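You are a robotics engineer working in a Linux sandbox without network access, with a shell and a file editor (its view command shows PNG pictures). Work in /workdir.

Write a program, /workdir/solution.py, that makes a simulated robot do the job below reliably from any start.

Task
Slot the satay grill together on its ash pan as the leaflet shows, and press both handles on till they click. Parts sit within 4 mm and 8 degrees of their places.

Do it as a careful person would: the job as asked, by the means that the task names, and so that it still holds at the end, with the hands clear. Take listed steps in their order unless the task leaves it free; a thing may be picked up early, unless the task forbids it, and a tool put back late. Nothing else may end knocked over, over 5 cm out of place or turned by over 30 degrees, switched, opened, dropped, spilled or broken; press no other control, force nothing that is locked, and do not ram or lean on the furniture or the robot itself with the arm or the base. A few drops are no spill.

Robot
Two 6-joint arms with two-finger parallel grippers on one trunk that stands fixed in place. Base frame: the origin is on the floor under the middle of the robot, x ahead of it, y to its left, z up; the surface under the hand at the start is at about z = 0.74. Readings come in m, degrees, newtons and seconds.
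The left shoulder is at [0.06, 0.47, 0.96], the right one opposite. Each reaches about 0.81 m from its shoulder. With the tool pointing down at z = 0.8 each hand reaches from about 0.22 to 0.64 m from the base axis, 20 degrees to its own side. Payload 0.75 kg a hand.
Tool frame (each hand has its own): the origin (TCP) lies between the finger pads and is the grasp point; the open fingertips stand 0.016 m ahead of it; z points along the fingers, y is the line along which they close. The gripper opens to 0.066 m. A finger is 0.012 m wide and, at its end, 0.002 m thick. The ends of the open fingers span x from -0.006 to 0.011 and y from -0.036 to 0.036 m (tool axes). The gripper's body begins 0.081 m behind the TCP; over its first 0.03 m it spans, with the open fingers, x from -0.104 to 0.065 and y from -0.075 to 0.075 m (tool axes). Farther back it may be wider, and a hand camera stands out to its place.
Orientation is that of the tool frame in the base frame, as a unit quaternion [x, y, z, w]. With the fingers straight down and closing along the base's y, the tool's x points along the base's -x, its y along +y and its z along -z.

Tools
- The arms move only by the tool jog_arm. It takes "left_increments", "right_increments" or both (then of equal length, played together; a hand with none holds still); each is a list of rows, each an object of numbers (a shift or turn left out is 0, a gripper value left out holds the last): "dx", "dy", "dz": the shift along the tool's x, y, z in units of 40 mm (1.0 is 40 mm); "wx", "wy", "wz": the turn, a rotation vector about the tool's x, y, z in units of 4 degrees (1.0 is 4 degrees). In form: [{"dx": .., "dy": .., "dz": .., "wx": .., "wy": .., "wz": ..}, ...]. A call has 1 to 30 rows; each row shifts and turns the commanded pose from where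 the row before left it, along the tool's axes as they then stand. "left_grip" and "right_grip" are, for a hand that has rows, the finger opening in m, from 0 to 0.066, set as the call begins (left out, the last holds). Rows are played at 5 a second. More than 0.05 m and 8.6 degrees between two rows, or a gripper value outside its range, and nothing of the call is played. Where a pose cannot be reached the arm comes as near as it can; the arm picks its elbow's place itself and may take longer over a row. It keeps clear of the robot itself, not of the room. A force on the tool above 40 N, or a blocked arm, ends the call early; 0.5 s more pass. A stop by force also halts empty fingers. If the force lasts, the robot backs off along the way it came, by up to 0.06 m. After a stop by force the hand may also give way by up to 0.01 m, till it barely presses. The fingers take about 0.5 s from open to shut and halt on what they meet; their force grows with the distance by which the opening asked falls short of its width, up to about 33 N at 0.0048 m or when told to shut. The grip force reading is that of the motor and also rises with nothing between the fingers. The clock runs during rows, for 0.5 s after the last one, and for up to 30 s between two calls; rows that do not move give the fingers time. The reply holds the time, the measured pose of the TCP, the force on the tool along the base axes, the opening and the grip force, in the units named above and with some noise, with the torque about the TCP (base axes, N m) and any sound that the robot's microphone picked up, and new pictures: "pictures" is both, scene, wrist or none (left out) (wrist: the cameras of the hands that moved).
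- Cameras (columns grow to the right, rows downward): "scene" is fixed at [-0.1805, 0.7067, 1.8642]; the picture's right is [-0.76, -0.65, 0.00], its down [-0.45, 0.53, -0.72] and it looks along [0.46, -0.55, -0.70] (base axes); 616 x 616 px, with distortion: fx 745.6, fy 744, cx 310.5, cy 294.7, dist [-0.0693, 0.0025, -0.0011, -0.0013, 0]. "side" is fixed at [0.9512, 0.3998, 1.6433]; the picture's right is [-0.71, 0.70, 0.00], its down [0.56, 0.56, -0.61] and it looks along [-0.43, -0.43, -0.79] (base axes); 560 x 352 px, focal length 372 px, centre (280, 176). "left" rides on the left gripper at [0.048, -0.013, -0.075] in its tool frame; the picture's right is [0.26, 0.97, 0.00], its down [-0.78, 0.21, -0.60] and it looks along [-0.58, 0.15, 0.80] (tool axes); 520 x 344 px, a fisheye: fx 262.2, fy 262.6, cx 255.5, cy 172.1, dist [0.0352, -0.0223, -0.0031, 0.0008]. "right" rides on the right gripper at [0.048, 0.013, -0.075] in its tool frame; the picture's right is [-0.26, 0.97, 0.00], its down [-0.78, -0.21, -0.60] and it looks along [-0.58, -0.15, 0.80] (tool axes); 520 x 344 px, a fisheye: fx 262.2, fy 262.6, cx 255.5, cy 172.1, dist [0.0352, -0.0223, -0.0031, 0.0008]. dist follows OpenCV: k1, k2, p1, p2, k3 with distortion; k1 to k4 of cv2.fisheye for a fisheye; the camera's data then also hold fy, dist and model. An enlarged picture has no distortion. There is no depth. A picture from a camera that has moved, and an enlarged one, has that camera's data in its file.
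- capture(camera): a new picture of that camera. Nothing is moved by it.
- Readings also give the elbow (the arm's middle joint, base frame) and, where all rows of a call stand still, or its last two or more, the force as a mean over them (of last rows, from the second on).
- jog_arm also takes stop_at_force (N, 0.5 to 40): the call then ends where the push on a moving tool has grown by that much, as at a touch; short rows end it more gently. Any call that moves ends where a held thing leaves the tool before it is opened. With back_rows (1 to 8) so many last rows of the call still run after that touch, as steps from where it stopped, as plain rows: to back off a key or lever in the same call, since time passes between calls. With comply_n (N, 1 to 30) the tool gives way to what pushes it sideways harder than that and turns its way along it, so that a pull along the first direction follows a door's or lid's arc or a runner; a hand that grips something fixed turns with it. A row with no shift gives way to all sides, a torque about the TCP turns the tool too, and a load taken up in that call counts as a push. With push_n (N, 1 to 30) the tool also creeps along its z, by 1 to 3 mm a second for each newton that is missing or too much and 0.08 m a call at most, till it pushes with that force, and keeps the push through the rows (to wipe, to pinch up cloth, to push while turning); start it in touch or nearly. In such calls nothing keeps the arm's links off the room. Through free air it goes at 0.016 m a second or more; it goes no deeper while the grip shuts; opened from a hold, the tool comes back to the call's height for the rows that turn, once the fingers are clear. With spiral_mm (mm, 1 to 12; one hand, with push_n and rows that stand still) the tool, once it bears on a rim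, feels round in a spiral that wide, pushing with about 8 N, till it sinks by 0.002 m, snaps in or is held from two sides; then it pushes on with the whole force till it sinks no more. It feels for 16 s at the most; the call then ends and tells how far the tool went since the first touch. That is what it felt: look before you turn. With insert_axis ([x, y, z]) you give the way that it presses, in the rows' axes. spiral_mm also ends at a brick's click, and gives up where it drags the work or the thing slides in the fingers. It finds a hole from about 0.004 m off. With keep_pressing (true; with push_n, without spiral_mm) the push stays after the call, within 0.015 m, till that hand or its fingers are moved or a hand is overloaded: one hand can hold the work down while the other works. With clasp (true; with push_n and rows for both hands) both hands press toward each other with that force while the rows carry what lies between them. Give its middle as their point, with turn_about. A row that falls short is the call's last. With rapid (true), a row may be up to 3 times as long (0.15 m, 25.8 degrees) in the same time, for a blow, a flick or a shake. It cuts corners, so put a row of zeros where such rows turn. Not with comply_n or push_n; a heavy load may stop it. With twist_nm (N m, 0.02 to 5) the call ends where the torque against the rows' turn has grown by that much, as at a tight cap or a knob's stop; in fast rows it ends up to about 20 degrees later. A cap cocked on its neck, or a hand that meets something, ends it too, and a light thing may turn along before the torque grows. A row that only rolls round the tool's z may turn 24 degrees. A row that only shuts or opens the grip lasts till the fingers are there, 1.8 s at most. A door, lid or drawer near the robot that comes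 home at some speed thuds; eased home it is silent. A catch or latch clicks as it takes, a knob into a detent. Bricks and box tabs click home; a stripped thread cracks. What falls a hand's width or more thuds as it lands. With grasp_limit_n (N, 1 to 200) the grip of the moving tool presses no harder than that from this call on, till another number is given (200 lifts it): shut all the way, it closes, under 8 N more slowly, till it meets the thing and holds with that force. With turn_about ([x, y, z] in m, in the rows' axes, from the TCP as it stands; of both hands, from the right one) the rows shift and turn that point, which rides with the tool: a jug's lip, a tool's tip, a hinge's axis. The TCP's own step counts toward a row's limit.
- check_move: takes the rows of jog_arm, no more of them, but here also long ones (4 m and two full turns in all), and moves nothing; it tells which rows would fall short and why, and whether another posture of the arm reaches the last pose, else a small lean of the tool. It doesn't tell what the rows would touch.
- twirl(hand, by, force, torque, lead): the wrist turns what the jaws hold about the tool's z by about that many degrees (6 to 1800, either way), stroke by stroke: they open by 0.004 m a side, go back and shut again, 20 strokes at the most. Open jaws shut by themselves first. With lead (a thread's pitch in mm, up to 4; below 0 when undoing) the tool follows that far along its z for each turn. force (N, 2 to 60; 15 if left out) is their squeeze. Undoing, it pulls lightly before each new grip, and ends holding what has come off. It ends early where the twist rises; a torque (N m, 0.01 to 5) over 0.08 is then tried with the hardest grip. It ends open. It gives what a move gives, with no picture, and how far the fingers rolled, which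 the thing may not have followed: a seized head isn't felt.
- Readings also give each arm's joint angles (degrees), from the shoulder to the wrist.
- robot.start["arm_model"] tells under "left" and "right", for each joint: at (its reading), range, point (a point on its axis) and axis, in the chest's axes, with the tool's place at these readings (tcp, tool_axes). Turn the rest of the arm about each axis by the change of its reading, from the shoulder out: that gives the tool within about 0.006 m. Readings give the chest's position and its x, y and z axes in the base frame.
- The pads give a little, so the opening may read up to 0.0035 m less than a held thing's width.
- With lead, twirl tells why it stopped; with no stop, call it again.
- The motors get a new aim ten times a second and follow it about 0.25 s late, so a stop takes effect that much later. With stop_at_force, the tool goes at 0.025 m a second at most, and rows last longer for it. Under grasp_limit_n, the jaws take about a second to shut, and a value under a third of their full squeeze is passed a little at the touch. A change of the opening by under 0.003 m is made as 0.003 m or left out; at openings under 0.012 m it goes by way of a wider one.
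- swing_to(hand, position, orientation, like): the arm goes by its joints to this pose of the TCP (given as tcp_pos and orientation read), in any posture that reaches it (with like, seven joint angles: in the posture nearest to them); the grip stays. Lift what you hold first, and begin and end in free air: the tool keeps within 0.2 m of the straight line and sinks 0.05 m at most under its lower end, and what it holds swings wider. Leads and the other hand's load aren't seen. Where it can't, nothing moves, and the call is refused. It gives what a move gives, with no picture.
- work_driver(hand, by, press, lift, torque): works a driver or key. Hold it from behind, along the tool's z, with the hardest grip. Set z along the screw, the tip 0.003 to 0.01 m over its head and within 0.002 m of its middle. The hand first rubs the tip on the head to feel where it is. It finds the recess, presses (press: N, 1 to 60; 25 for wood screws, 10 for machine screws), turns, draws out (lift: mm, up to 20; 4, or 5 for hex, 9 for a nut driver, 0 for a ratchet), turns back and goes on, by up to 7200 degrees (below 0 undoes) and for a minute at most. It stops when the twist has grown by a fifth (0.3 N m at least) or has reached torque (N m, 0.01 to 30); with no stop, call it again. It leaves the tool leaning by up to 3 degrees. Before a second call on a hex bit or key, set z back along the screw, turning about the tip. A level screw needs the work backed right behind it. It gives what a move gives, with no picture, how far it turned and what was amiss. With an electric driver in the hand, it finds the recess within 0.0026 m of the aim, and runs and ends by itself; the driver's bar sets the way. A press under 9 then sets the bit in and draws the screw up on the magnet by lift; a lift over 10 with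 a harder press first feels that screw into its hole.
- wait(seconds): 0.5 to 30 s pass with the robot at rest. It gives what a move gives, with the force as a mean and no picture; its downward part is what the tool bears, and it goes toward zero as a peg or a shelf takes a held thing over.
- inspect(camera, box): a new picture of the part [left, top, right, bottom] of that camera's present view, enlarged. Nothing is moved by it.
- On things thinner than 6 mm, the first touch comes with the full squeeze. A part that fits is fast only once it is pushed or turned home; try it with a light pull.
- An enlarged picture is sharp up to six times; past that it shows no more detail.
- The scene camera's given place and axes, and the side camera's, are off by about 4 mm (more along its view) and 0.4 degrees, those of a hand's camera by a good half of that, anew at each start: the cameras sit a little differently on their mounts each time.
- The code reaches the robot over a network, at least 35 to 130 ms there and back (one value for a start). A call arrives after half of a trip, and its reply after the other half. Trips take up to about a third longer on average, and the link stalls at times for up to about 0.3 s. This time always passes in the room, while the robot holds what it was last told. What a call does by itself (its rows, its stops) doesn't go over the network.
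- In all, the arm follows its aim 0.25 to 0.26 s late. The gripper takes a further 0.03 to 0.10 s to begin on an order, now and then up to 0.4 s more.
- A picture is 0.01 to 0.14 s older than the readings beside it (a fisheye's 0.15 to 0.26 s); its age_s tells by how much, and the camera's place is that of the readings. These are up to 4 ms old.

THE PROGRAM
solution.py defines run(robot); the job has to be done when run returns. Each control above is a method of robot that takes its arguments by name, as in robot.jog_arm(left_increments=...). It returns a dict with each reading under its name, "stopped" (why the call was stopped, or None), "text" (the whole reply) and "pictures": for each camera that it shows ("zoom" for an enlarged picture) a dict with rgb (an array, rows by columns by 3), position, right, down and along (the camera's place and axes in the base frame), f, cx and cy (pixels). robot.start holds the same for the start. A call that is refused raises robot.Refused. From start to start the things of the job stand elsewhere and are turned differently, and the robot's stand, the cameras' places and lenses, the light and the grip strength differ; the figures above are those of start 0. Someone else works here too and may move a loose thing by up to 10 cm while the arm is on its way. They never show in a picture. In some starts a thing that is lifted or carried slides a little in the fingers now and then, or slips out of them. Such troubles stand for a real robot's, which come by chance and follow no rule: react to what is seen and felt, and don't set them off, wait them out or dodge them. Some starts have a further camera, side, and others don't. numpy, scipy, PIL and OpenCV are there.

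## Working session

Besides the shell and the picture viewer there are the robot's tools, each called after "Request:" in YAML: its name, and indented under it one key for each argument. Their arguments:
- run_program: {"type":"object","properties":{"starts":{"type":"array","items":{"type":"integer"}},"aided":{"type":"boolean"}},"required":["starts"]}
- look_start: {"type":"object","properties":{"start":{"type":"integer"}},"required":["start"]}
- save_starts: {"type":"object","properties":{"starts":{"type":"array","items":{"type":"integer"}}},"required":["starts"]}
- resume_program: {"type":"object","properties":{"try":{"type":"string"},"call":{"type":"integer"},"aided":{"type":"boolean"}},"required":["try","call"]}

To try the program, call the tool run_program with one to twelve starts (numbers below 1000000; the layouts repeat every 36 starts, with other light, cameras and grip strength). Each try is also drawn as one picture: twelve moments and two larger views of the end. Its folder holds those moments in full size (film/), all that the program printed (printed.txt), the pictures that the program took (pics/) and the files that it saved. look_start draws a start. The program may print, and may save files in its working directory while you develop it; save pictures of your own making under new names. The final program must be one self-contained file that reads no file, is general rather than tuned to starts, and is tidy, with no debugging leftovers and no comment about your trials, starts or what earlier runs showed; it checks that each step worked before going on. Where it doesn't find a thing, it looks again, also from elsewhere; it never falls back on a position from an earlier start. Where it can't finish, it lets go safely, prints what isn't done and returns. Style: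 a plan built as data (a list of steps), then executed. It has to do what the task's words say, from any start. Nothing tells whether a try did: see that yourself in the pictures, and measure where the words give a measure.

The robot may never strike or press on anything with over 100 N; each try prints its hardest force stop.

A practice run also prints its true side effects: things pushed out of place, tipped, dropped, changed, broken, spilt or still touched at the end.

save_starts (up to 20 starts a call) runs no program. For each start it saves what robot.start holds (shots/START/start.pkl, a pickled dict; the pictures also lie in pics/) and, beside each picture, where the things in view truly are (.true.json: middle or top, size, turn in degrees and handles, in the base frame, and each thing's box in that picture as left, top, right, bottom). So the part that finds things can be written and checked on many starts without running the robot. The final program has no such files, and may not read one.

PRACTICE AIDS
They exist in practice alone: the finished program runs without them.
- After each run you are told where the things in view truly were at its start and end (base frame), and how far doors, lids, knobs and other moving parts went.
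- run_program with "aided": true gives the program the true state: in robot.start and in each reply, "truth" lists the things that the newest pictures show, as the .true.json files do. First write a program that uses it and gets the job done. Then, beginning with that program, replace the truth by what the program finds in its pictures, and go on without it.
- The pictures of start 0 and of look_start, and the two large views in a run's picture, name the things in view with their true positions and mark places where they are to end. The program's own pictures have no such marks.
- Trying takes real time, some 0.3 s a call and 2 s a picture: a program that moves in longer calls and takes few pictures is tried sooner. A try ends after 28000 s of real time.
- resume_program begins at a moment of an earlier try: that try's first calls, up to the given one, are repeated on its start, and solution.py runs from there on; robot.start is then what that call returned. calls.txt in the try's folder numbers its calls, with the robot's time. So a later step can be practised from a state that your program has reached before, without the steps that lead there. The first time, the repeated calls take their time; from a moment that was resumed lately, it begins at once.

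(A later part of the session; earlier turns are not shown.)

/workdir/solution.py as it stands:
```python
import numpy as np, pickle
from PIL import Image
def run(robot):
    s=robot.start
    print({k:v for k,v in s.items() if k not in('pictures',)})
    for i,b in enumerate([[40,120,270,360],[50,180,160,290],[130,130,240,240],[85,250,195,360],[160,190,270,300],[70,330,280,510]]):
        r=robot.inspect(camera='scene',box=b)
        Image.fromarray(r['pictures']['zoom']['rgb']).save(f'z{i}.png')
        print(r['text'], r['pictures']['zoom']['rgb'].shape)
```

View /workdir/v/a.png

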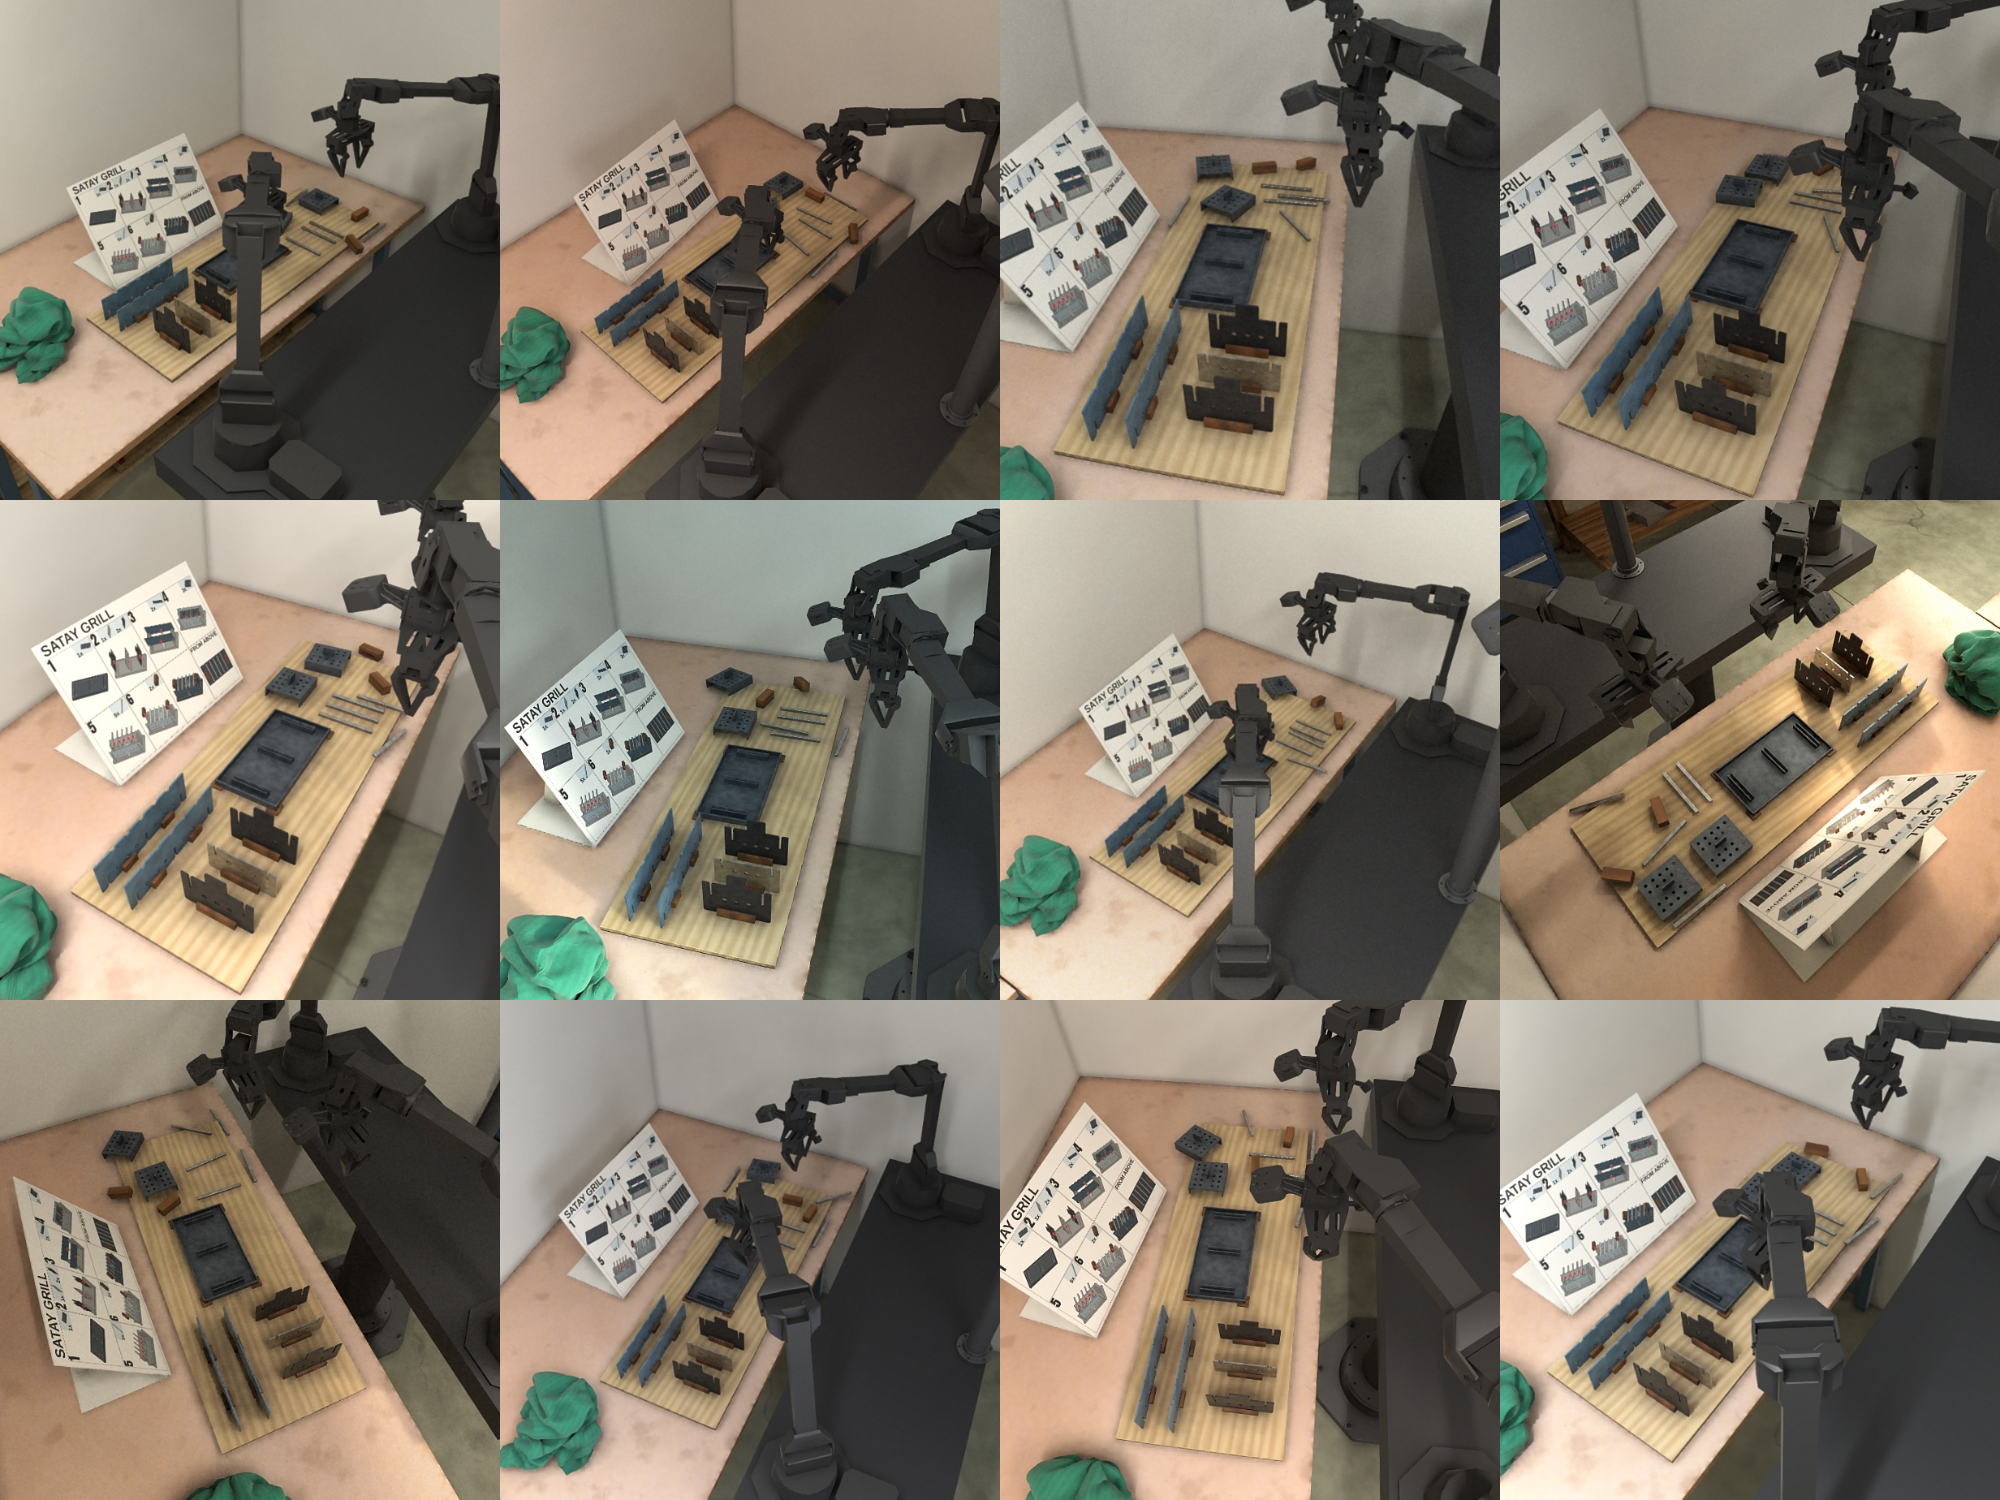

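```bash
cd /workdir; mkdir -p dev; cat > dev/base.py <<'EOF'
import numpy as np, pickle, time, os, sys
from scipy.spatial.transform import Rotation as Rot
class Rec:
    """records all calls"""
    def __init__(s,robot):
        s.r=robot; s.log=[('start',{},s.strip(robot.start))]; s.start=robot.start; s.Refused=robot.Refused
    def strip(s,r):
        d=dict(r); d['pictures']={k:{a:b for a,b in v.items() if a!='rgb'} for k,v in r.get('pictures',{}).items()}
        return d
    def __getattr__(s,n):
        f=getattr(s.r,n)
        def g(**k):
            t=time.time(); r=f(**k); d=s.strip(r); d['wall']=time.time()-t; s.log.append((n,k,d)); return r
        return g
    def save(s): pickle.dump(s.log,open('log.pkl','wb'))
def down(yaw=0,pitch=0,roll=0):
    return Rot.from_euler('z',yaw,degrees=True).as_matrix()@np.diag([-1.,1,-1])@Rot.from_euler('yx',[pitch,roll],degrees=True).as_matrix()
class Arm:
    def __init__(s,robot,h):
        s.r=robot;s.h=h;s.read(robot.start);s.cp=s.p.copy();s.cR=s.R.copy()
    def read(s,r):
        s.p=np.array(r[s.h+'_tcp_pos']);s.R=Rot.from_quat(r[s.h+'_orientation']).as_matrix();s.last=r
    def rows(s,p,R,step=0.04,n=None):
        p=np.array(p,float);w=Rot.from_matrix(s.cR.T@R).as_rotvec()
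        n=n or max(1,int(np.ceil(max(np.linalg.norm(p-s.cp)/step,np.degrees(np.linalg.norm(w))/8))))
        rows=[];Rk=s.cR
        for i in range(n):
            d=Rk.T@(p-s.cp)/n/0.04;ww=np.degrees(w)/n/4
            rows.append(dict(zip(['dx','dy','dz','wx','wy','wz'],map(float,[*d,*ww]))));Rk=Rk@Rot.from_rotvec(w/n).as_matrix()
        return rows
    def go(s,p,R=None,grip=None,step=0.04,n=None,still=0,**k):
        R=s.cR if R is None else R
        k[s.h+'_increments']=s.rows(p,R,step,n)+[{'dx':0.}]*still
        if grip is not None:k[s.h+'_grip']=grip
        r=s.r.jog_arm(**k);s.cp=np.array(p,float);s.cR=R;s.read(r)
        print(s.h,'cmd',s.cp.round(4),'err mm',((s.p-s.cp)*1e3).round(1),'deg',np.degrees(Rot.from_matrix(s.R@R.T).as_rotvec()).round(2),'F',r[s.h+'_force'],r['stopped'])
        return r
EOF
cat > dev/e1.py <<'EOF'
def run(robot):
    robot=Rec(robot)
    print(os.getcwd(),os.path.exists('/workdir/dev'),os.cpu_count())
    L=Arm(robot,'left');R=Arm(robot,'right')
    r=L.go([0.30,0.25,0.95],down(),still=2,pictures='wrist');print(r['text'])
    r=robot.inspect(camera='left',box=[130,60,390,300]);print(r['text'],r['pictures']['zoom']['rgb'].shape,{k:v for k,v in r['pictures']['zoom'].items() if k!='rgb'}, r.keys())
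    r=robot.inspect(camera='left',box=[0,0,520,344]);print(r['text'],r['pictures']['zoom']['rgb'].shape,{k:v for k,v in r['pictures']['zoom'].items() if k!='rgb'})
    r=robot.inspect(camera='left',box=[0,0,130,86]);print(r['text'],r['pictures']['zoom']['rgb'].shape,{k:v for k,v in r['pictures']['zoom'].items() if k!='rgb'})
    for b in [[215,370,345,500],[215,420,345,550],[90,350,230,490],[90,430,230,570],[235,260,355,390],[230,170,330,280],[300,180,410,300]]:
        robot.inspect(camera='scene',box=b)
    L.go([0.5,0.05,0.9],down())
    for i in range(3): L.go(L.cp)
    for ax in range(3):
        for sg in (1,-1):
            for i in range(8):
                d=np.zeros(3);d[ax]=sg*0.001
                L.go(L.cp+d)
    print(robot.wait(seconds=3)['text'])
    print(robot.check_move(left_increments=L.rows([0.75,-0.2,0.8],down(),n=4)))
    robot.save()
EOF
cat dev/base.py dev/e1.py > solution.py
```

```text
(no output)
```

Request:
run_program:
  starts: [3]
  aided: true

```text
start 3: the program ran to its end; ended at 47 s after 65 calls; force stops 1, the hardest at 40 N; side effects: none; picture: runs/003_start3/film.png
truly, at the start (base frame, m): end plate middle [0.49, 0.18, 0.802], turned -90.0 degrees; end plate middle [0.49, 0.32, 0.802], turned -90.0 degrees; dividing plate middle [0.49, 0.25, 0.781], turned -90.0 degrees; side plate middle [0.672, 0.265, 0.784], turned -90.0 degrees; side plate middle [0.612, 0.265, 0.784], turned -90.0 degrees; charcoal grate middle [0.614, -0.24, 0.773], turned -114.0 degrees; charcoal grate middle [0.686, -0.397, 0.773], turned -73.0 degrees; grill bar middle [0.456, -0.19, 0.754], turned 36.0 degrees; grill bar middle [0.719, -0.201, 0.754], turned -3.0 degrees; grill bar middle [0.476, -0.28, 0.754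], turned -88.0 degrees; grill bar middle [0.447, -0.305, 0.754], turned 89.0 degrees; grill bar middle [0.494, -0.345, 0.754], turned -90.0 degrees; wooden handle middle [0.56, -0.423, 0.762], turned 110.0 degrees; wooden handle middle [0.458, -0.469, 0.759], turned -30.0 degrees; grill kitting board middle [0.56, -0.025, 0.753], turned -90.0 degrees; ash pan middle [0.575, -0.025, 0.76], turned -90.0 degrees
truly, at the end (base frame, m): end plate middle [0.49, 0.18, 0.802], turned -90.0 degrees; end plate middle [0.49, 0.32, 0.802], turned -90.0 degrees; dividing plate middle [0.49, 0.25, 0.781], turned -90.0 degrees; side plate middle [0.672, 0.265, 0.784], turned -90.0 degrees; side plate middle [0.612, 0.265, 0.784], turned -90.0 degrees; charcoal grate middle [0.614, -0.24, 0.773], turned -114.0 degrees; charcoal grate middle [0.686, -0.397, 0.773], turned -73.0 degrees; grill bar middle [0.456, -0.19, 0.754], turned 36.0 degrees; grill bar middle [0.719, -0.201, 0.754], turned -3.0 degrees; grill bar middle [0.476, -0.28, 0.754], turned -88.0 degrees; grill bar middle [0.447, -0.305, 0.754], turned 89.0 degrees; grill bar middle [0.494, -0.345, 0.754], turned -90.0 degrees; wooden handle middle [0.56, -0.423, 0.762], turned 110.0 degrees; wooden handle middle [0.458, -0.469, 0.759], turned -30.0 degrees; grill kitting board middle [0.56, -0.025, 0.753], turned -90.0 degrees; ash pan middle [0.575, -0.025, 0.76], turned -90.0 degrees
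es the last pose from here)', 'left hand would fall short': 'row 1, 2, 3, 4 (row 1: the arm is stretched; short by 0.084 m and 0.0 degrees; no clear posture reaches the last pose from here)', 'truth': [{'name': 'end plate', 'centre': [0.49, 0.18, 0.802], 'size': [0.003, 0.125, 0.104], 'yaw': -90.0, 'tilt': 0, 'foot_top_z': [0.75, 0.854]}, {'name': 'end plate', 'centre': [0.49, 0.32, 0.802], 'size': [0.003, 0.125, 0.104], 'yaw': -90.0, 'tilt': 0, 'foot_top_z': [0.75, 0.854]}, {'name': 'dividing plate', 'centre': [0.49, 0.25, 0.781], 'size': [0.003, 0.125, 0.062], 'yaw': -90.0, 'tilt': 0, 'foot_top_z': [0.75, 0.812]}, {'name': 'side plate', 'centre': [0.672, 0.265, 0.784], 'size': [0.232, 0.003, 0.068], 'yaw': -90.0, 'tilt': 0, 'foot_top_z': [0.75, 0.818]}, {'name': 'side plate', 'centre': [0.612, 0.265, 0.784], 'size': [0.232, 0.003, 0.068], 'yaw': -90.0, 'tilt': 0, 'foot_top_z': [0.75, 0.818]}, {'name': 'charcoal grate', 'centre': [0.614, -0.24, 0.773], 'size': [0.094, 0.088, 0.047], 'yaw': -114.0, 'tilt': 0, 'foot_top_z': [0.75, 0.797]}, {'name': 'charcoal grate', 'centre': [0.686, -0.397, 0.773], 'size': [0.094, 0.088, 0.047], 'yaw': -73.0, 'tilt': 0, 'foot_top_z': [0.75, 0.797]}, {'name': 'grill bar', 'centre': [0.456, -0.19, 0.754], 'size': [0.008, 0.124, 0.008], 'yaw': 36.0, 'tilt': 0, 'foot_top_z': [0.75, 0.758]}, {'name': 'grill bar', 'centre': [0.719, -0.201, 0.754], 'size': [0.008, 0.124, 0.008], 'yaw': -3.0, 'tilt': 0, 'foot_top_z': [0.75, 0.758]}, {'name': 'grill bar', 'centre': [0.476, -0.28, 0.754], 'size': [0.008, 0.124, 0.008], 'yaw': -88.0, 'tilt': 0, 'foot_top_z': [0.75, 0.758]}, {'name': 'grill bar', 'centre': [0.447, -0.305, 0.754], 'size': [0.008, 0.124, 0.008], 'yaw': 89.0, 'tilt': 0, 'foot_top_z': [0.75, 0.758]}, {'name': 'grill bar', 'centre': [0.494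, -0.345, 0.754], 'size': [0.008, 0.124, 0.008], 'yaw': -90.0, 'tilt': 0, 'foot_top_z': [0.75, 0.758]}, {'name': 'wooden handle', 'centre': [0.56, -0.423, 0.762], 'size': [0.022, 0.06, 0.024], 'yaw': 110.0, 'tilt': 0, 'foot_top_z': [0.75, 0.774]}, {'name': 'wooden handle', 'centre': [0.458, -0.469, 0.759], 'size': [0.022, 0.06, 0.024], 'yaw': -30.0, 'tilt': 13, 'foot_top_z': [0.74, 0.778]}, {'name': 'grill kitting board', 'centre': [0.56, -0.025, 0.753], 'size': [0.86, 0.32, 0.026], 'yaw': -90.0, 'tilt': 0, 'foot_top_z': [0.74, 0.766]}, {'name': 'ash pan', 'centre': [0.575, -0.025, 0.76], 'size': [0.244, 0.132, 0.02], 'yaw': -90.0, 'tilt': 0, 'foot_top_z': [0.75, 0.77]}], 'pictures': {}}
```

```bash
cd /workdir; cat runs/003*/printed.txt; ls runs/003*/pics | head -40 | tr '\n' ' '
```

```text
/workdir/runs/003_start3 True 2
left cmd [0.3  0.25 0.95] err mm [-0.8 -2.8 -1.3] deg [ 0.34  0.46 -0.11] F [8.8, -9.8, 2.4] None
t: 2.0
left_tcp_pos: [0.2992, 0.2472, 0.9487]
left_orientation: [0.001, 1.0, 0.003, -0.004]
left_force: [8.8, -9.8, 2.4]
left_mean force: [8.1, -8.39, 0.84]
left_ft_torque: [0.14, 0.23, 0.02]
left_width: 0.066
left_finger_force: 0.0
left_joint angles: [42.9, -1.7, 0.0, 113.8, 0.2, 68.4, 42.7]
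left_elbow: [0.0971, 0.4349, 1.2619]
right_tcp_pos: [0.3868, -0.2885, 1.0803]
right_orientation: [-0.001, 1.0, -0.003, -0.004]
right_force: [-2.0, -1.3, -2.1]
right_mean force: [-2.56, -1.04, -1.93]
right_ft_torque: [-0.04, -0.07, -0.03]
right_width: 0.066
right_finger_force: 0.0
right_joint angles: [29.0, 3.3, 0.0, 82.1, 0.1, 95.2, 28.9]
right_elbow: [0.1269, -0.433, 1.2561]
left joints allow a turn about the tool's z of: [210.0, -130.0]
chest position: [-0.0, -0.0001, 0.96]
chest axes: [[1.0, 0.0, 0.0], [0.0, 1.0, 0.0], [0.0, 0.0, 1.0]]
1.69 times; it has an f, cx and cy of its own (520, 520, 3) {'position': array([0.2515, 0.2335, 1.0235]), 'right': array([-0.2537,  0.9673,  0.006 ]), 'down': array([0.7815, 0.2013, 0.5906]), 'along': array([ 0.5701,  0.1545, -0.807 ]), 'f': 444.0, 'cx': 249.0, 'cy': 241.6, 'age_s': 0.186} dict_keys(['stopped', 'text', '1.69 times; it has an f, cx and cy of its own', 'truth', 'pictures'])
0.46 times; it has an f, cx and cy of its own (520, 520, 3) {'position': array([0.2515, 0.2335, 1.0235]), 'right': array([-0.2537,  0.9673,  0.006 ]), 'down': array([0.7815, 0.2013, 0.5906]), 'along': array([ 0.57  ,  0.1545, -0.807 ]), 'f': 121.2, 'cx': 259.8, 'cy': 259.8, 'age_s': 0.203}
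1.12 times; it has an f, cx and cy of its own (520, 520, 3) {'position': array([0.2515, 0.2335, 1.0235]), 'right': array([-0.2537,  0.9673,  0.006 ]), 'down': array([0.7815, 0.2013, 0.5906]), 'along': array([ 0.57  ,  0.1545, -0.807 ]), 'f': 292.4, 'cx': 626.8, 'cy': 626.8, 'age_s': 0.186}
left cmd [0.5  0.05 0.9 ] err mm [-13.4  13.6   9. ] deg [-0.46 -0.34  0.  ] F [-6.7, 7.4, 0.0] None
left cmd [0.5  0.05 0.9 ] err mm [-14.5  14.9   4. ] deg [0.   0.23 0.  ] F [-6.7, 7.8, 0.7] None
left cmd [0.5  0.05 0.9 ] err mm [-14.3  14.5   4.9] deg [-0.11  0.11  0.  ] F [-8.6, 9.1, -0.1] None
left cmd [0.5  0.05 0.9 ] err mm [-14.4  14.4   4.9] deg [-0.11  0.11 -0.11] F [-8.0, 8.4, 0.1] None
left cmd [0.501 0.05  0.9  ] err mm [-15.9  14.9   4.8] deg [ 0.11  0.23 -0.11] F [-11.7, 9.8, -1.3] None
left cmd [0.502 0.05  0.9  ] err mm [-16.4  14.3  -1.8] deg [0.34 0.46 0.  ] F [2.2, -1.4, -0.7] None
left cmd [0.503 0.05  0.9  ] err mm [-16.1  13.2   6.4] deg [-0.46 -0.46 -0.11] F [-5.8, 4.5, 0.4] None
left cmd [0.504 0.05  0.9  ] err mm [-18.9  15.2   2.1] deg [ 0.23  0.34 -0.11] F [-14.4, 13.3, -1.8] None
left cmd [0.505 0.05  0.9  ] err mm [-19.4  15.7   2.1] deg [0.23 0.34 0.  ] F [-14.5, 14.0, -1.2] None
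left cmd [0.506 0.05  0.9  ] err mm [-20.2  16.2   0.3] deg [0.34 0.46 0.  ] F [-20.8, 19.0, -3.7] None
left cmd [0.507 0.05  0.9  ] err mm [-23.5  18.8  -4. ] deg [1.15 1.26 0.  ] F [-19.8, 18.4, -4.4] stopped in row 1 (left hand): the force on the tool passed its limit at 40 N (the readings are from after the stop); the commanded pose is now the measured one
left cmd [0.508 0.05  0.9  ] err mm [-23.5  18.   -6.6] deg [0.92 1.15 0.  ] F [-9.7, 7.8, -2.1] None
left cmd [0.507 0.05  0.9  ] err mm [-23.1  18.6 -16.8] deg [1.49 1.83 0.  ] F [14.0, -12.6, -1.6] None
left cmd [0.506 0.05  0.9  ] err mm [-22.8  19.2 -18.7] deg [1.83 2.06 0.  ] F [15.0, -14.7, -0.7] None
left cmd [0.505 0.05  0.9  ] err mm [-22.5  20.2 -18. ] deg [1.6  1.95 0.  ] F [18.3, -16.4, 0.7] None
left cmd [0.504 0.05  0.9  ] err mm [-22.3  20.5 -19.3] deg [1.83 1.95 0.  ] F [20.8, -19.0, 0.9] None
left cmd [0.503 0.05  0.9  ] err mm [-22.2  19.8 -18.3] deg [1.72 1.95 0.11] F [20.7, -18.8, 0.1] None
left cmd [0.502 0.05  0.9  ] err mm [-21.9  20.4 -18.1] deg [1.83 2.06 0.  ] F [21.0, -19.0, 0.5] None
left cmd [0.501 0.05  0.9  ] err mm [-21.7  19.8 -18.4] deg [1.72 1.95 0.11] F [21.7, -20.5, 1.1] None
left cmd [0.5  0.05 0.9 ] err mm [-22.   20.2 -18.3] deg [1.72 1.95 0.11] F [23.3, -20.2, 1.0] None
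left cmd [0.5   0.051 0.9  ] err mm [-22.8  19.8 -18.4] deg [1.72 1.95 0.  ] F [22.8, -21.1, 1.0] None
left cmd [0.5   0.052 0.9  ] err mm [-23.4  19.5 -18.6] deg [1.83 2.06 0.  ] F [22.2, -21.1, 1.4] None
left cmd [0.5   0.053 0.9  ] err mm [-23.5  18.6 -18.7] deg [1.83 2.06 0.  ] F [22.6, -21.6, 1.6] None
left cmd [0.5   0.054 0.9  ] err mm [-24.   18.2 -18.4] deg [1.72 2.06 0.  ] F [20.6, -21.0, 0.8] None
left cmd [0.5   0.055 0.9  ] err mm [-24.   17.3 -18.2] deg [1.72 2.06 0.  ] F [18.2, -17.0, 0.3] None
left cmd [0.5   0.056 0.9  ] err mm [-24.5  17.3 -18. ] deg [1.72 2.06 0.11] F [18.9, -19.8, -0.4] None
left cmd [0.5   0.057 0.9  ] err mm [-24.8  17.5 -17.3] deg [1.72 2.06 0.11] F [22.0, -23.2, 1.2] None
left cmd [0.5   0.058 0.9  ] err mm [-24.5  17.8 -17.8] deg [1.72 2.06 0.11] F [22.3, -22.4, 0.3] None
left cmd [0.5   0.057 0.9  ] err mm [-24.4  18.9 -18.5] deg [1.72 2.06 0.11] F [9.2, -8.8, -2.1] None
left cmd [0.5   0.056 0.9  ] err mm [-24.3  19.7 -16. ] deg [1.6  1.95 0.  ] F [-7.5, 7.3, -5.8] None
left cmd [0.5   0.055 0.9  ] err mm [-22.7  19.   -6.3] deg [1.03 1.26 0.11] F [-13.4, 12.9, -4.2] None
left cmd [0.5   0.054 0.9  ] err mm [-21.8  18.9  -1.3] deg [0.57 0.92 0.  ] F [-17.4, 17.2, -4.6] None
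left cmd [0.5   0.053 0.9  ] err mm [-22.2  19.3  -0.2] deg [0.46 0.8  0.  ] F [-17.7, 18.3, -4.3] None
left cmd [0.5   0.052 0.9  ] err mm [-21.3  19.1   2.2] deg [0.46 0.57 0.  ] F [-20.2, 19.6, -3.9] None
left cmd [0.5   0.051 0.9  ] err mm [-21.2  19.2   2.2] deg [0.46 0.57 0.  ] F [-19.1, 19.7, -4.9] None
left cmd [0.5  0.05 0.9 ] err mm [-21.1  19.4   1.9] deg [0.46 0.57 0.  ] F [-20.1, 20.0, -3.5] None
left cmd [0.5   0.05  0.901] err mm [-21.2  18.9   2. ] deg [0.46 0.57 0.  ] F [-18.7, 19.0, -3.0] None
left cmd [0.5   0.05  0.902] err mm [-21.3  18.8   1.1] deg [0.46 0.57 0.  ] F [-16.5, 16.6, -3.4] None
left cmd [0.5   0.05  0.903] err mm [-21.4  18.8   3.4] deg [0.34 0.57 0.  ] F [-19.3, 19.8, -3.5] None
left cmd [0.5   0.05  0.904] err mm [-21.4  18.6   2.5] deg [0.34 0.46 0.  ] F [-18.9, 18.1, -3.6] None
left cmd [0.5   0.05  0.905] err mm [-21.3  18.5   1.5] deg [0.34 0.46 0.  ] F [1.5, -0.6, 1.5] None
left cmd [0.5   0.05  0.906] err mm [-21.9  19.    0.9] deg [0.34 0.69 0.  ] F [-18.5, 18.5, -4.3] None
left cmd [0.5   0.05  0.907] err mm [-21.7  18.9  -2.2] deg [0.57 0.8  0.  ] F [7.5, -6.4, 2.1] None
left cmd [0.5   0.05  0.908] err mm [-21.8  18.4   2.1] deg [0.46 0.57 0.  ] F [-18.9, 18.3, -3.7] None
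left cmd [0.5   0.05  0.907] err mm [-21.8  18.3   3.1] deg [0.46 0.57 0.  ] F [-18.0, 16.7, -3.7] None
left cmd [0.5   0.05  0.906] err mm [-21.6  18.5  -2.8] deg [0.69 0.92 0.  ] F [12.1, -10.4, 4.1] None
left cmd [0.5   0.05  0.905] err mm [-21.6  18.5  -2.8] deg [0.69 0.92 0.  ] F [12.0, -11.6, 3.7] None
left cmd [0.5   0.05  0.904] err mm [-21.7  18.5  -4. ] deg [0.8  1.03 0.  ] F [12.5, -11.9, 3.3] None
left cmd [0.5   0.05  0.903] err mm [-21.9  18.7  -3.2] deg [0.8  1.03 0.  ] F [-14.0, 13.5, -4.2] None
left cmd [0.5   0.05  0.902] err mm [-21.3  18.   -2.4] deg [0.57 0.92 0.  ] F [12.1, -10.5, 3.2] None
left cmd [0.5   0.05  0.901] err mm [-21.8  18.5  -7. ] deg [0.92 1.15 0.  ] F [14.0, -13.3, 3.1] None
left cmd [0.5  0.05 0.9 ] err mm [-22.7  19.5 -13. ] deg [1.26 1.6  0.  ] F [18.7, -17.5, 1.7] None
t: 47.0
left_tcp_pos: [0.4772, 0.0696, 0.8871]
left_orientation: [0.0, 1.0, 0.011, -0.014]
left_force: [12.8, -12.1, 0.0]
left_mean force: [14.59, -14.0, 1.09]
left_ft_torque: [0.17, 0.18, -0.01]
left_width: 0.066
left_finger_force: 0.1
left_joint angles: [43.8, 58.2, 0.0, 28.0, 0.2, 95.9, 43.7]
left_elbow: [0.2669, 0.2719, 1.067]
right_tcp_pos: [0.3873, -0.2885, 1.0805]
right_orientation: [-0.001, 1.0, -0.002, -0.004]
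right_force: [-0.8, -0.6, -0.2]
right_mean force: [-0.18, -0.09, -0.16]
right_ft_torque: [0.0, -0.01, -0.04]
right_width: 0.066
right_finger_force: 0.1
right_joint angles: [29.0, 3.4, 0.0, 81.9, 0.1, 95.3, 28.9]
right_elbow: [0.128, -0.433, 1.2558]
chest position: [-0.0, -0.0001, 0.96]
chest axes: [[1.0, 0.0, 0.0], [0.0, 1.0, 0.0], [0.0, 0.0, 1.0]]
stops so far: 1, the hardest at 40 N
{'stopped': None, 'text': 'left hand would fall short: row 1, 2, 3, 4 (row 1: the arm is stretched; short by 0.084 m and 0.0 degrees; no clear posture reaches the last pose from here)', 'left hand would fall short': 'row 1, 2, 3, 4 (row 1: the arm is stretched; short by 0.084 m and 0.0 degrees; no clear posture reaches the last pose from here)', 'truth': [{'name': 'end plate', 'centre': [0.49, 0.18, 0.802], 'size': [0.003, 0.125, 0.104], 'yaw': -90.0, 'tilt': 0, 'foot_top_z': [0.75, 0.854]}, {'name': 'end plate', 'centre': [0.49, 0.32, 0.802], 'size': [0.003, 0.125, 0.104], 'yaw': -90.0, 'tilt': 0, 'foot_top_z': [0.75, 0.854]}, {'name': 'dividing plate', 'centre': [0.49, 0.25, 0.781], 'size': [0.003, 0.125, 0.062], 'yaw': -90.0, 'tilt': 0, 'foot_top_z': [0.75, 0.812]}, {'name': 'side plate', 'centre': [0.672, 0.265, 0.784], 'size': [0.232, 0.003, 0.068], 'yaw': -90.0, 'tilt': 0, 'foot_top_z': [0.75, 0.818]}, {'name': 'side plate', 'centre': [0.612, 0.265, 0.784], 'size': [0.232, 0.003, 0.068], 'yaw': -90.0, 'tilt': 0, 'foot_top_z': [0.75, 0.818]}, {'name': 'charcoal grate', 'centre': [0.614, -0.24, 0.773], 'size': [0.094, 0.088, 0.047], 'yaw': -114.0, 'tilt': 0, 'foot_top_z': [0.75, 0.797]}, {'name': 'charcoal grate', 'centre': [0.686, -0.397, 0.773], 'size': [0.094, 0.088, 0.047], 'yaw': -73.0, 'tilt': 0, 'foot_top_z': [0.75, 0.797]}, {'name': 'grill bar', 'centre': [0.456, -0.19, 0.754],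 'size': [0.008, 0.124, 0.008], 'yaw': 36.0, 'tilt': 0, 'foot_top_z': [0.75, 0.758]}, {'name': 'grill bar', 'centre': [0.719, -0.201, 0.754], 'size': [0.008, 0.124, 0.008], 'yaw': -3.0, 'tilt': 0, 'foot_top_z': [0.75, 0.758]}, {'name': 'grill bar', 'centre': [0.476, -0.28, 0.754], 'size': [0.008, 0.124, 0.008], 'yaw': -88.0, 'tilt': 0, 'foot_top_z': [0.75, 0.758]}, {'name': 'grill bar', 'centre': [0.447, -0.305, 0.754], 'size': [0.008, 0.124, 0.008], 'yaw': 89.0, 'tilt': 0, 'foot_top_z': [0.75, 0.758]}, {'name': 'grill bar', 'centre': [0.494, -0.345, 0.754], 'size': [0.008, 0.124, 0.008], 'yaw': -90.0, 'tilt': 0, 'foot_top_z': [0.75, 0.758]}, {'name': 'wooden handle', 'centre': [0.56, -0.423, 0.762], 'size': [0.022, 0.06, 0.024], 'yaw': 110.0, 'tilt': 0, 'foot_top_z': [0.75, 0.774]}, {'name': 'wooden handle', 'centre': [0.458, -0.469, 0.759], 'size': [0.022, 0.06, 0.024], 'yaw': -30.0, 'tilt': 13, 'foot_top_z': [0.74, 0.778]}, {'name': 'grill kitting board', 'centre': [0.56, -0.025, 0.753], 'size': [0.86, 0.32, 0.026], 'yaw': -90.0, 'tilt': 0, 'foot_top_z': [0.74, 0.766]}, {'name': 'ash pan', 'centre': [0.575, -0.025, 0.76], 'size': [0.244, 0.132, 0.02], 'yaw': -90.0, 'tilt': 0, 'foot_top_z': [0.75, 0.77]}], 'pictures': {}}
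000_left.json 000_left.png 000_right.json 000_right.png 000_scene.json 000_scene.png 000_side.json 000_side.png 001_left.json 001_left.png 002_zoom.json 002_zoom.png 003_zoom.json 003_zoom.png 004_zoom.json 004_zoom.png 005_zoom.json 005_zoom.png 006_zoom.json 006_zoom.png 007_zoom.json 007_zoom.png 008_zoom.json 008_zoom.png 009_zoom.json 009_zoom.png 010_zoom.json 010_zoom.png 011_zoom.json 011_zoom.png 
```

```bash
cd /workdir; cat > dev/mont.py <<'EOF'
import sys,cv2,numpy as np
def mont(files,out,cols=3,size=616,gamma=0.7):
    ims=[]
    for f in files:
        im=cv2.imread(f) if isinstance(f,str) else f
        s=size/max(im.shape[:2]);im=cv2.resize(im,None,fx=s,fy=s,interpolation=cv2.INTER_AREA if s<1 else cv2.INTER_CUBIC)
        ims.append(im)
    h=max(i.shape[0] for i in ims);w=max(i.shape[1] for i in ims)
    ims=[np.pad(i,((0,h-i.shape[0]),(0,w-i.shape[1]),(0,0))) for i in ims]
    while len(ims)%cols: ims.append(np.zeros_like(ims[0]))
    o=np.vstack([np.hstack(ims[i:i+cols]) for i in range(0,len(ims),cols)])
    cv2.imwrite(out,(255*(o/255.)**gamma).astype(np.uint8))
if __name__=='__main__':
    mont(sys.argv[4:],sys.argv[1],int(sys.argv[2]),int(sys.argv[3]))
EOF
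P=runs/003_start3/pics; python3 dev/mont.py v/a.png 3 616 $P/005_zoom.png $P/006_zoom.png $P/008_zoom.png $P/009_zoom.png $P/010_zoom.png $P/002_zoom.png
```

```text
(no output)
```

View /workdir/v/a.png

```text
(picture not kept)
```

```bash
cd /workdir
python3 - <<'EOF'
import pickle,numpy as np
L=pickle.load(open('runs/003_start3/log.pkl','rb'))
print([(n,round(d.get('wall',0),2)) for n,k,d in L[:18]])
for s in (0,3,8):
    d=pickle.load(open(f'shots/{s}/start.pkl','rb'))
    for h in('left','right'):
        m=d['arm_model'][h];P=np.array(m['point']);A=np.array(m['axis']);t=np.array(m['tcp'])
        u=P[3]-P[1];f=P[5]-P[3]
        print(s,h,P[1],np.linalg.norm(u).round(4),np.linalg.norm(f).round(4),np.linalg.norm(t-P[5]).round(4),'elevU+q2',(np.degrees(np.arcsin(u[2]/np.linalg.norm(u)))+m['at'][1]).round(2),'elevF+q2+q4',(np.degrees(np.arcsin(f[2]/np.linalg.norm(f)))+m['at'][1]+m['at'][3]).round(2))
        p=d['pictures'][h];R=np.array(m['tool_axes']).T
        print('   cam',(R.T@(p['position']-d[h+'_tcp_pos'])).round(4),(np.array([p['right'],p['down'],p['along']])@R).round(4).tolist(),p['f'],p['cx'],p['cy'],p['dist'])
EOF
P=runs/003_start3/pics; python3 dev/mont.py v/a.png 3 520 $P/001_left.png $P/003_zoom.png shots/8/pics/000_right.png
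```

```text
[('start', 0), ('jog_arm', 2.05), ('inspect', 0.77), ('inspect', 0.67), ('inspect', 0.62), ('inspect', 0.92), ('inspect', 0.92), ('inspect', 0.87), ('inspect', 0.79), ('inspect', 0.74), ('inspect', 0.77), ('inspect', 0.99), ('jog_arm', 1.24), ('jog_arm', 0.44), ('jog_arm', 0.73), ('jog_arm', 0.45), ('jog_arm', 0.46), ('jog_arm', 0.46)]
0 left [0.06 0.47 0.  ] 0.3058 0.3001 0.1997 elevU+q2 78.79 elevF+q2+q4 90.0
   cam [ 0.0464 -0.0127 -0.0746] [[0.2569, 0.9665, 0.0023], [-0.7749, 0.2073, -0.597], [-0.5776, 0.1516, 0.8022]] 262.2 255.5 172.1 [ 0.0352 -0.0223 -0.0031  0.0008]
0 right [ 0.06 -0.47  0.  ] 0.3059 0.3 0.1997 elevU+q2 78.78 elevF+q2+q4 90.0
   cam [ 0.0475  0.0118 -0.0753] [[-0.255, 0.9669, 0.0014], [-0.7753, -0.2036, -0.5979], [-0.5781, -0.1535, 0.8015]] 262.2 255.5 172.1 [ 0.0352 -0.0223 -0.0031  0.0008]
3 left [0.06 0.47 0.  ] 0.3059 0.3 0.1997 elevU+q2 78.78 elevF+q2+q4 89.98
   cam [ 0.0479 -0.0138 -0.0743] [[0.2551, 0.9669, 0.0007], [-0.7762, 0.2052, -0.5962], [-0.5765, 0.1515, 0.8029]] 262.2 255.5 172.1 [ 0.0352 -0.0223 -0.0031  0.0008]
3 right [ 0.06 -0.47  0.  ] 0.3058 0.2999 0.1998 elevU+q2 78.77 elevF+q2+q4 90.01
   cam [ 0.0482  0.0126 -0.0753] [[-0.2568, 0.9665, 0.0007], [-0.7759, -0.2057, -0.5963], [-0.5763, -0.1537, 0.8028]] 262.2 255.5 172.1 [ 0.0352 -0.0223 -0.0031  0.0008]
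8 left [0.06 0.47 0.  ] 0.3059 0.3 0.1997 elevU+q2 78.78 elevF+q2+q4 90.0
   cam [ 0.0476 -0.012  -0.0744] [[0.2561, 0.9666, -0.0004], [-0.7761, 0.2053, -0.5962], [-0.5763, 0.153, 0.8028]] 262.2 255.5 172.1 [ 0.0352 -0.0223 -0.0031  0.0008]
8 right [ 0.06 -0.47  0.  ] 0.3058 0.3 0.1998 elevU+q2 78.78 elevF+q2+q4 90.01
   cam [ 0.0474  0.0128 -0.0751] [[-0.256, 0.9667, -0.0002], [-0.7762, -0.2057, -0.5961], [-0.5764, -0.1525, 0.8028]] 262.2 255.5 172.1 [ 0.0352 -0.0223 -0.0031  0.0008]
```

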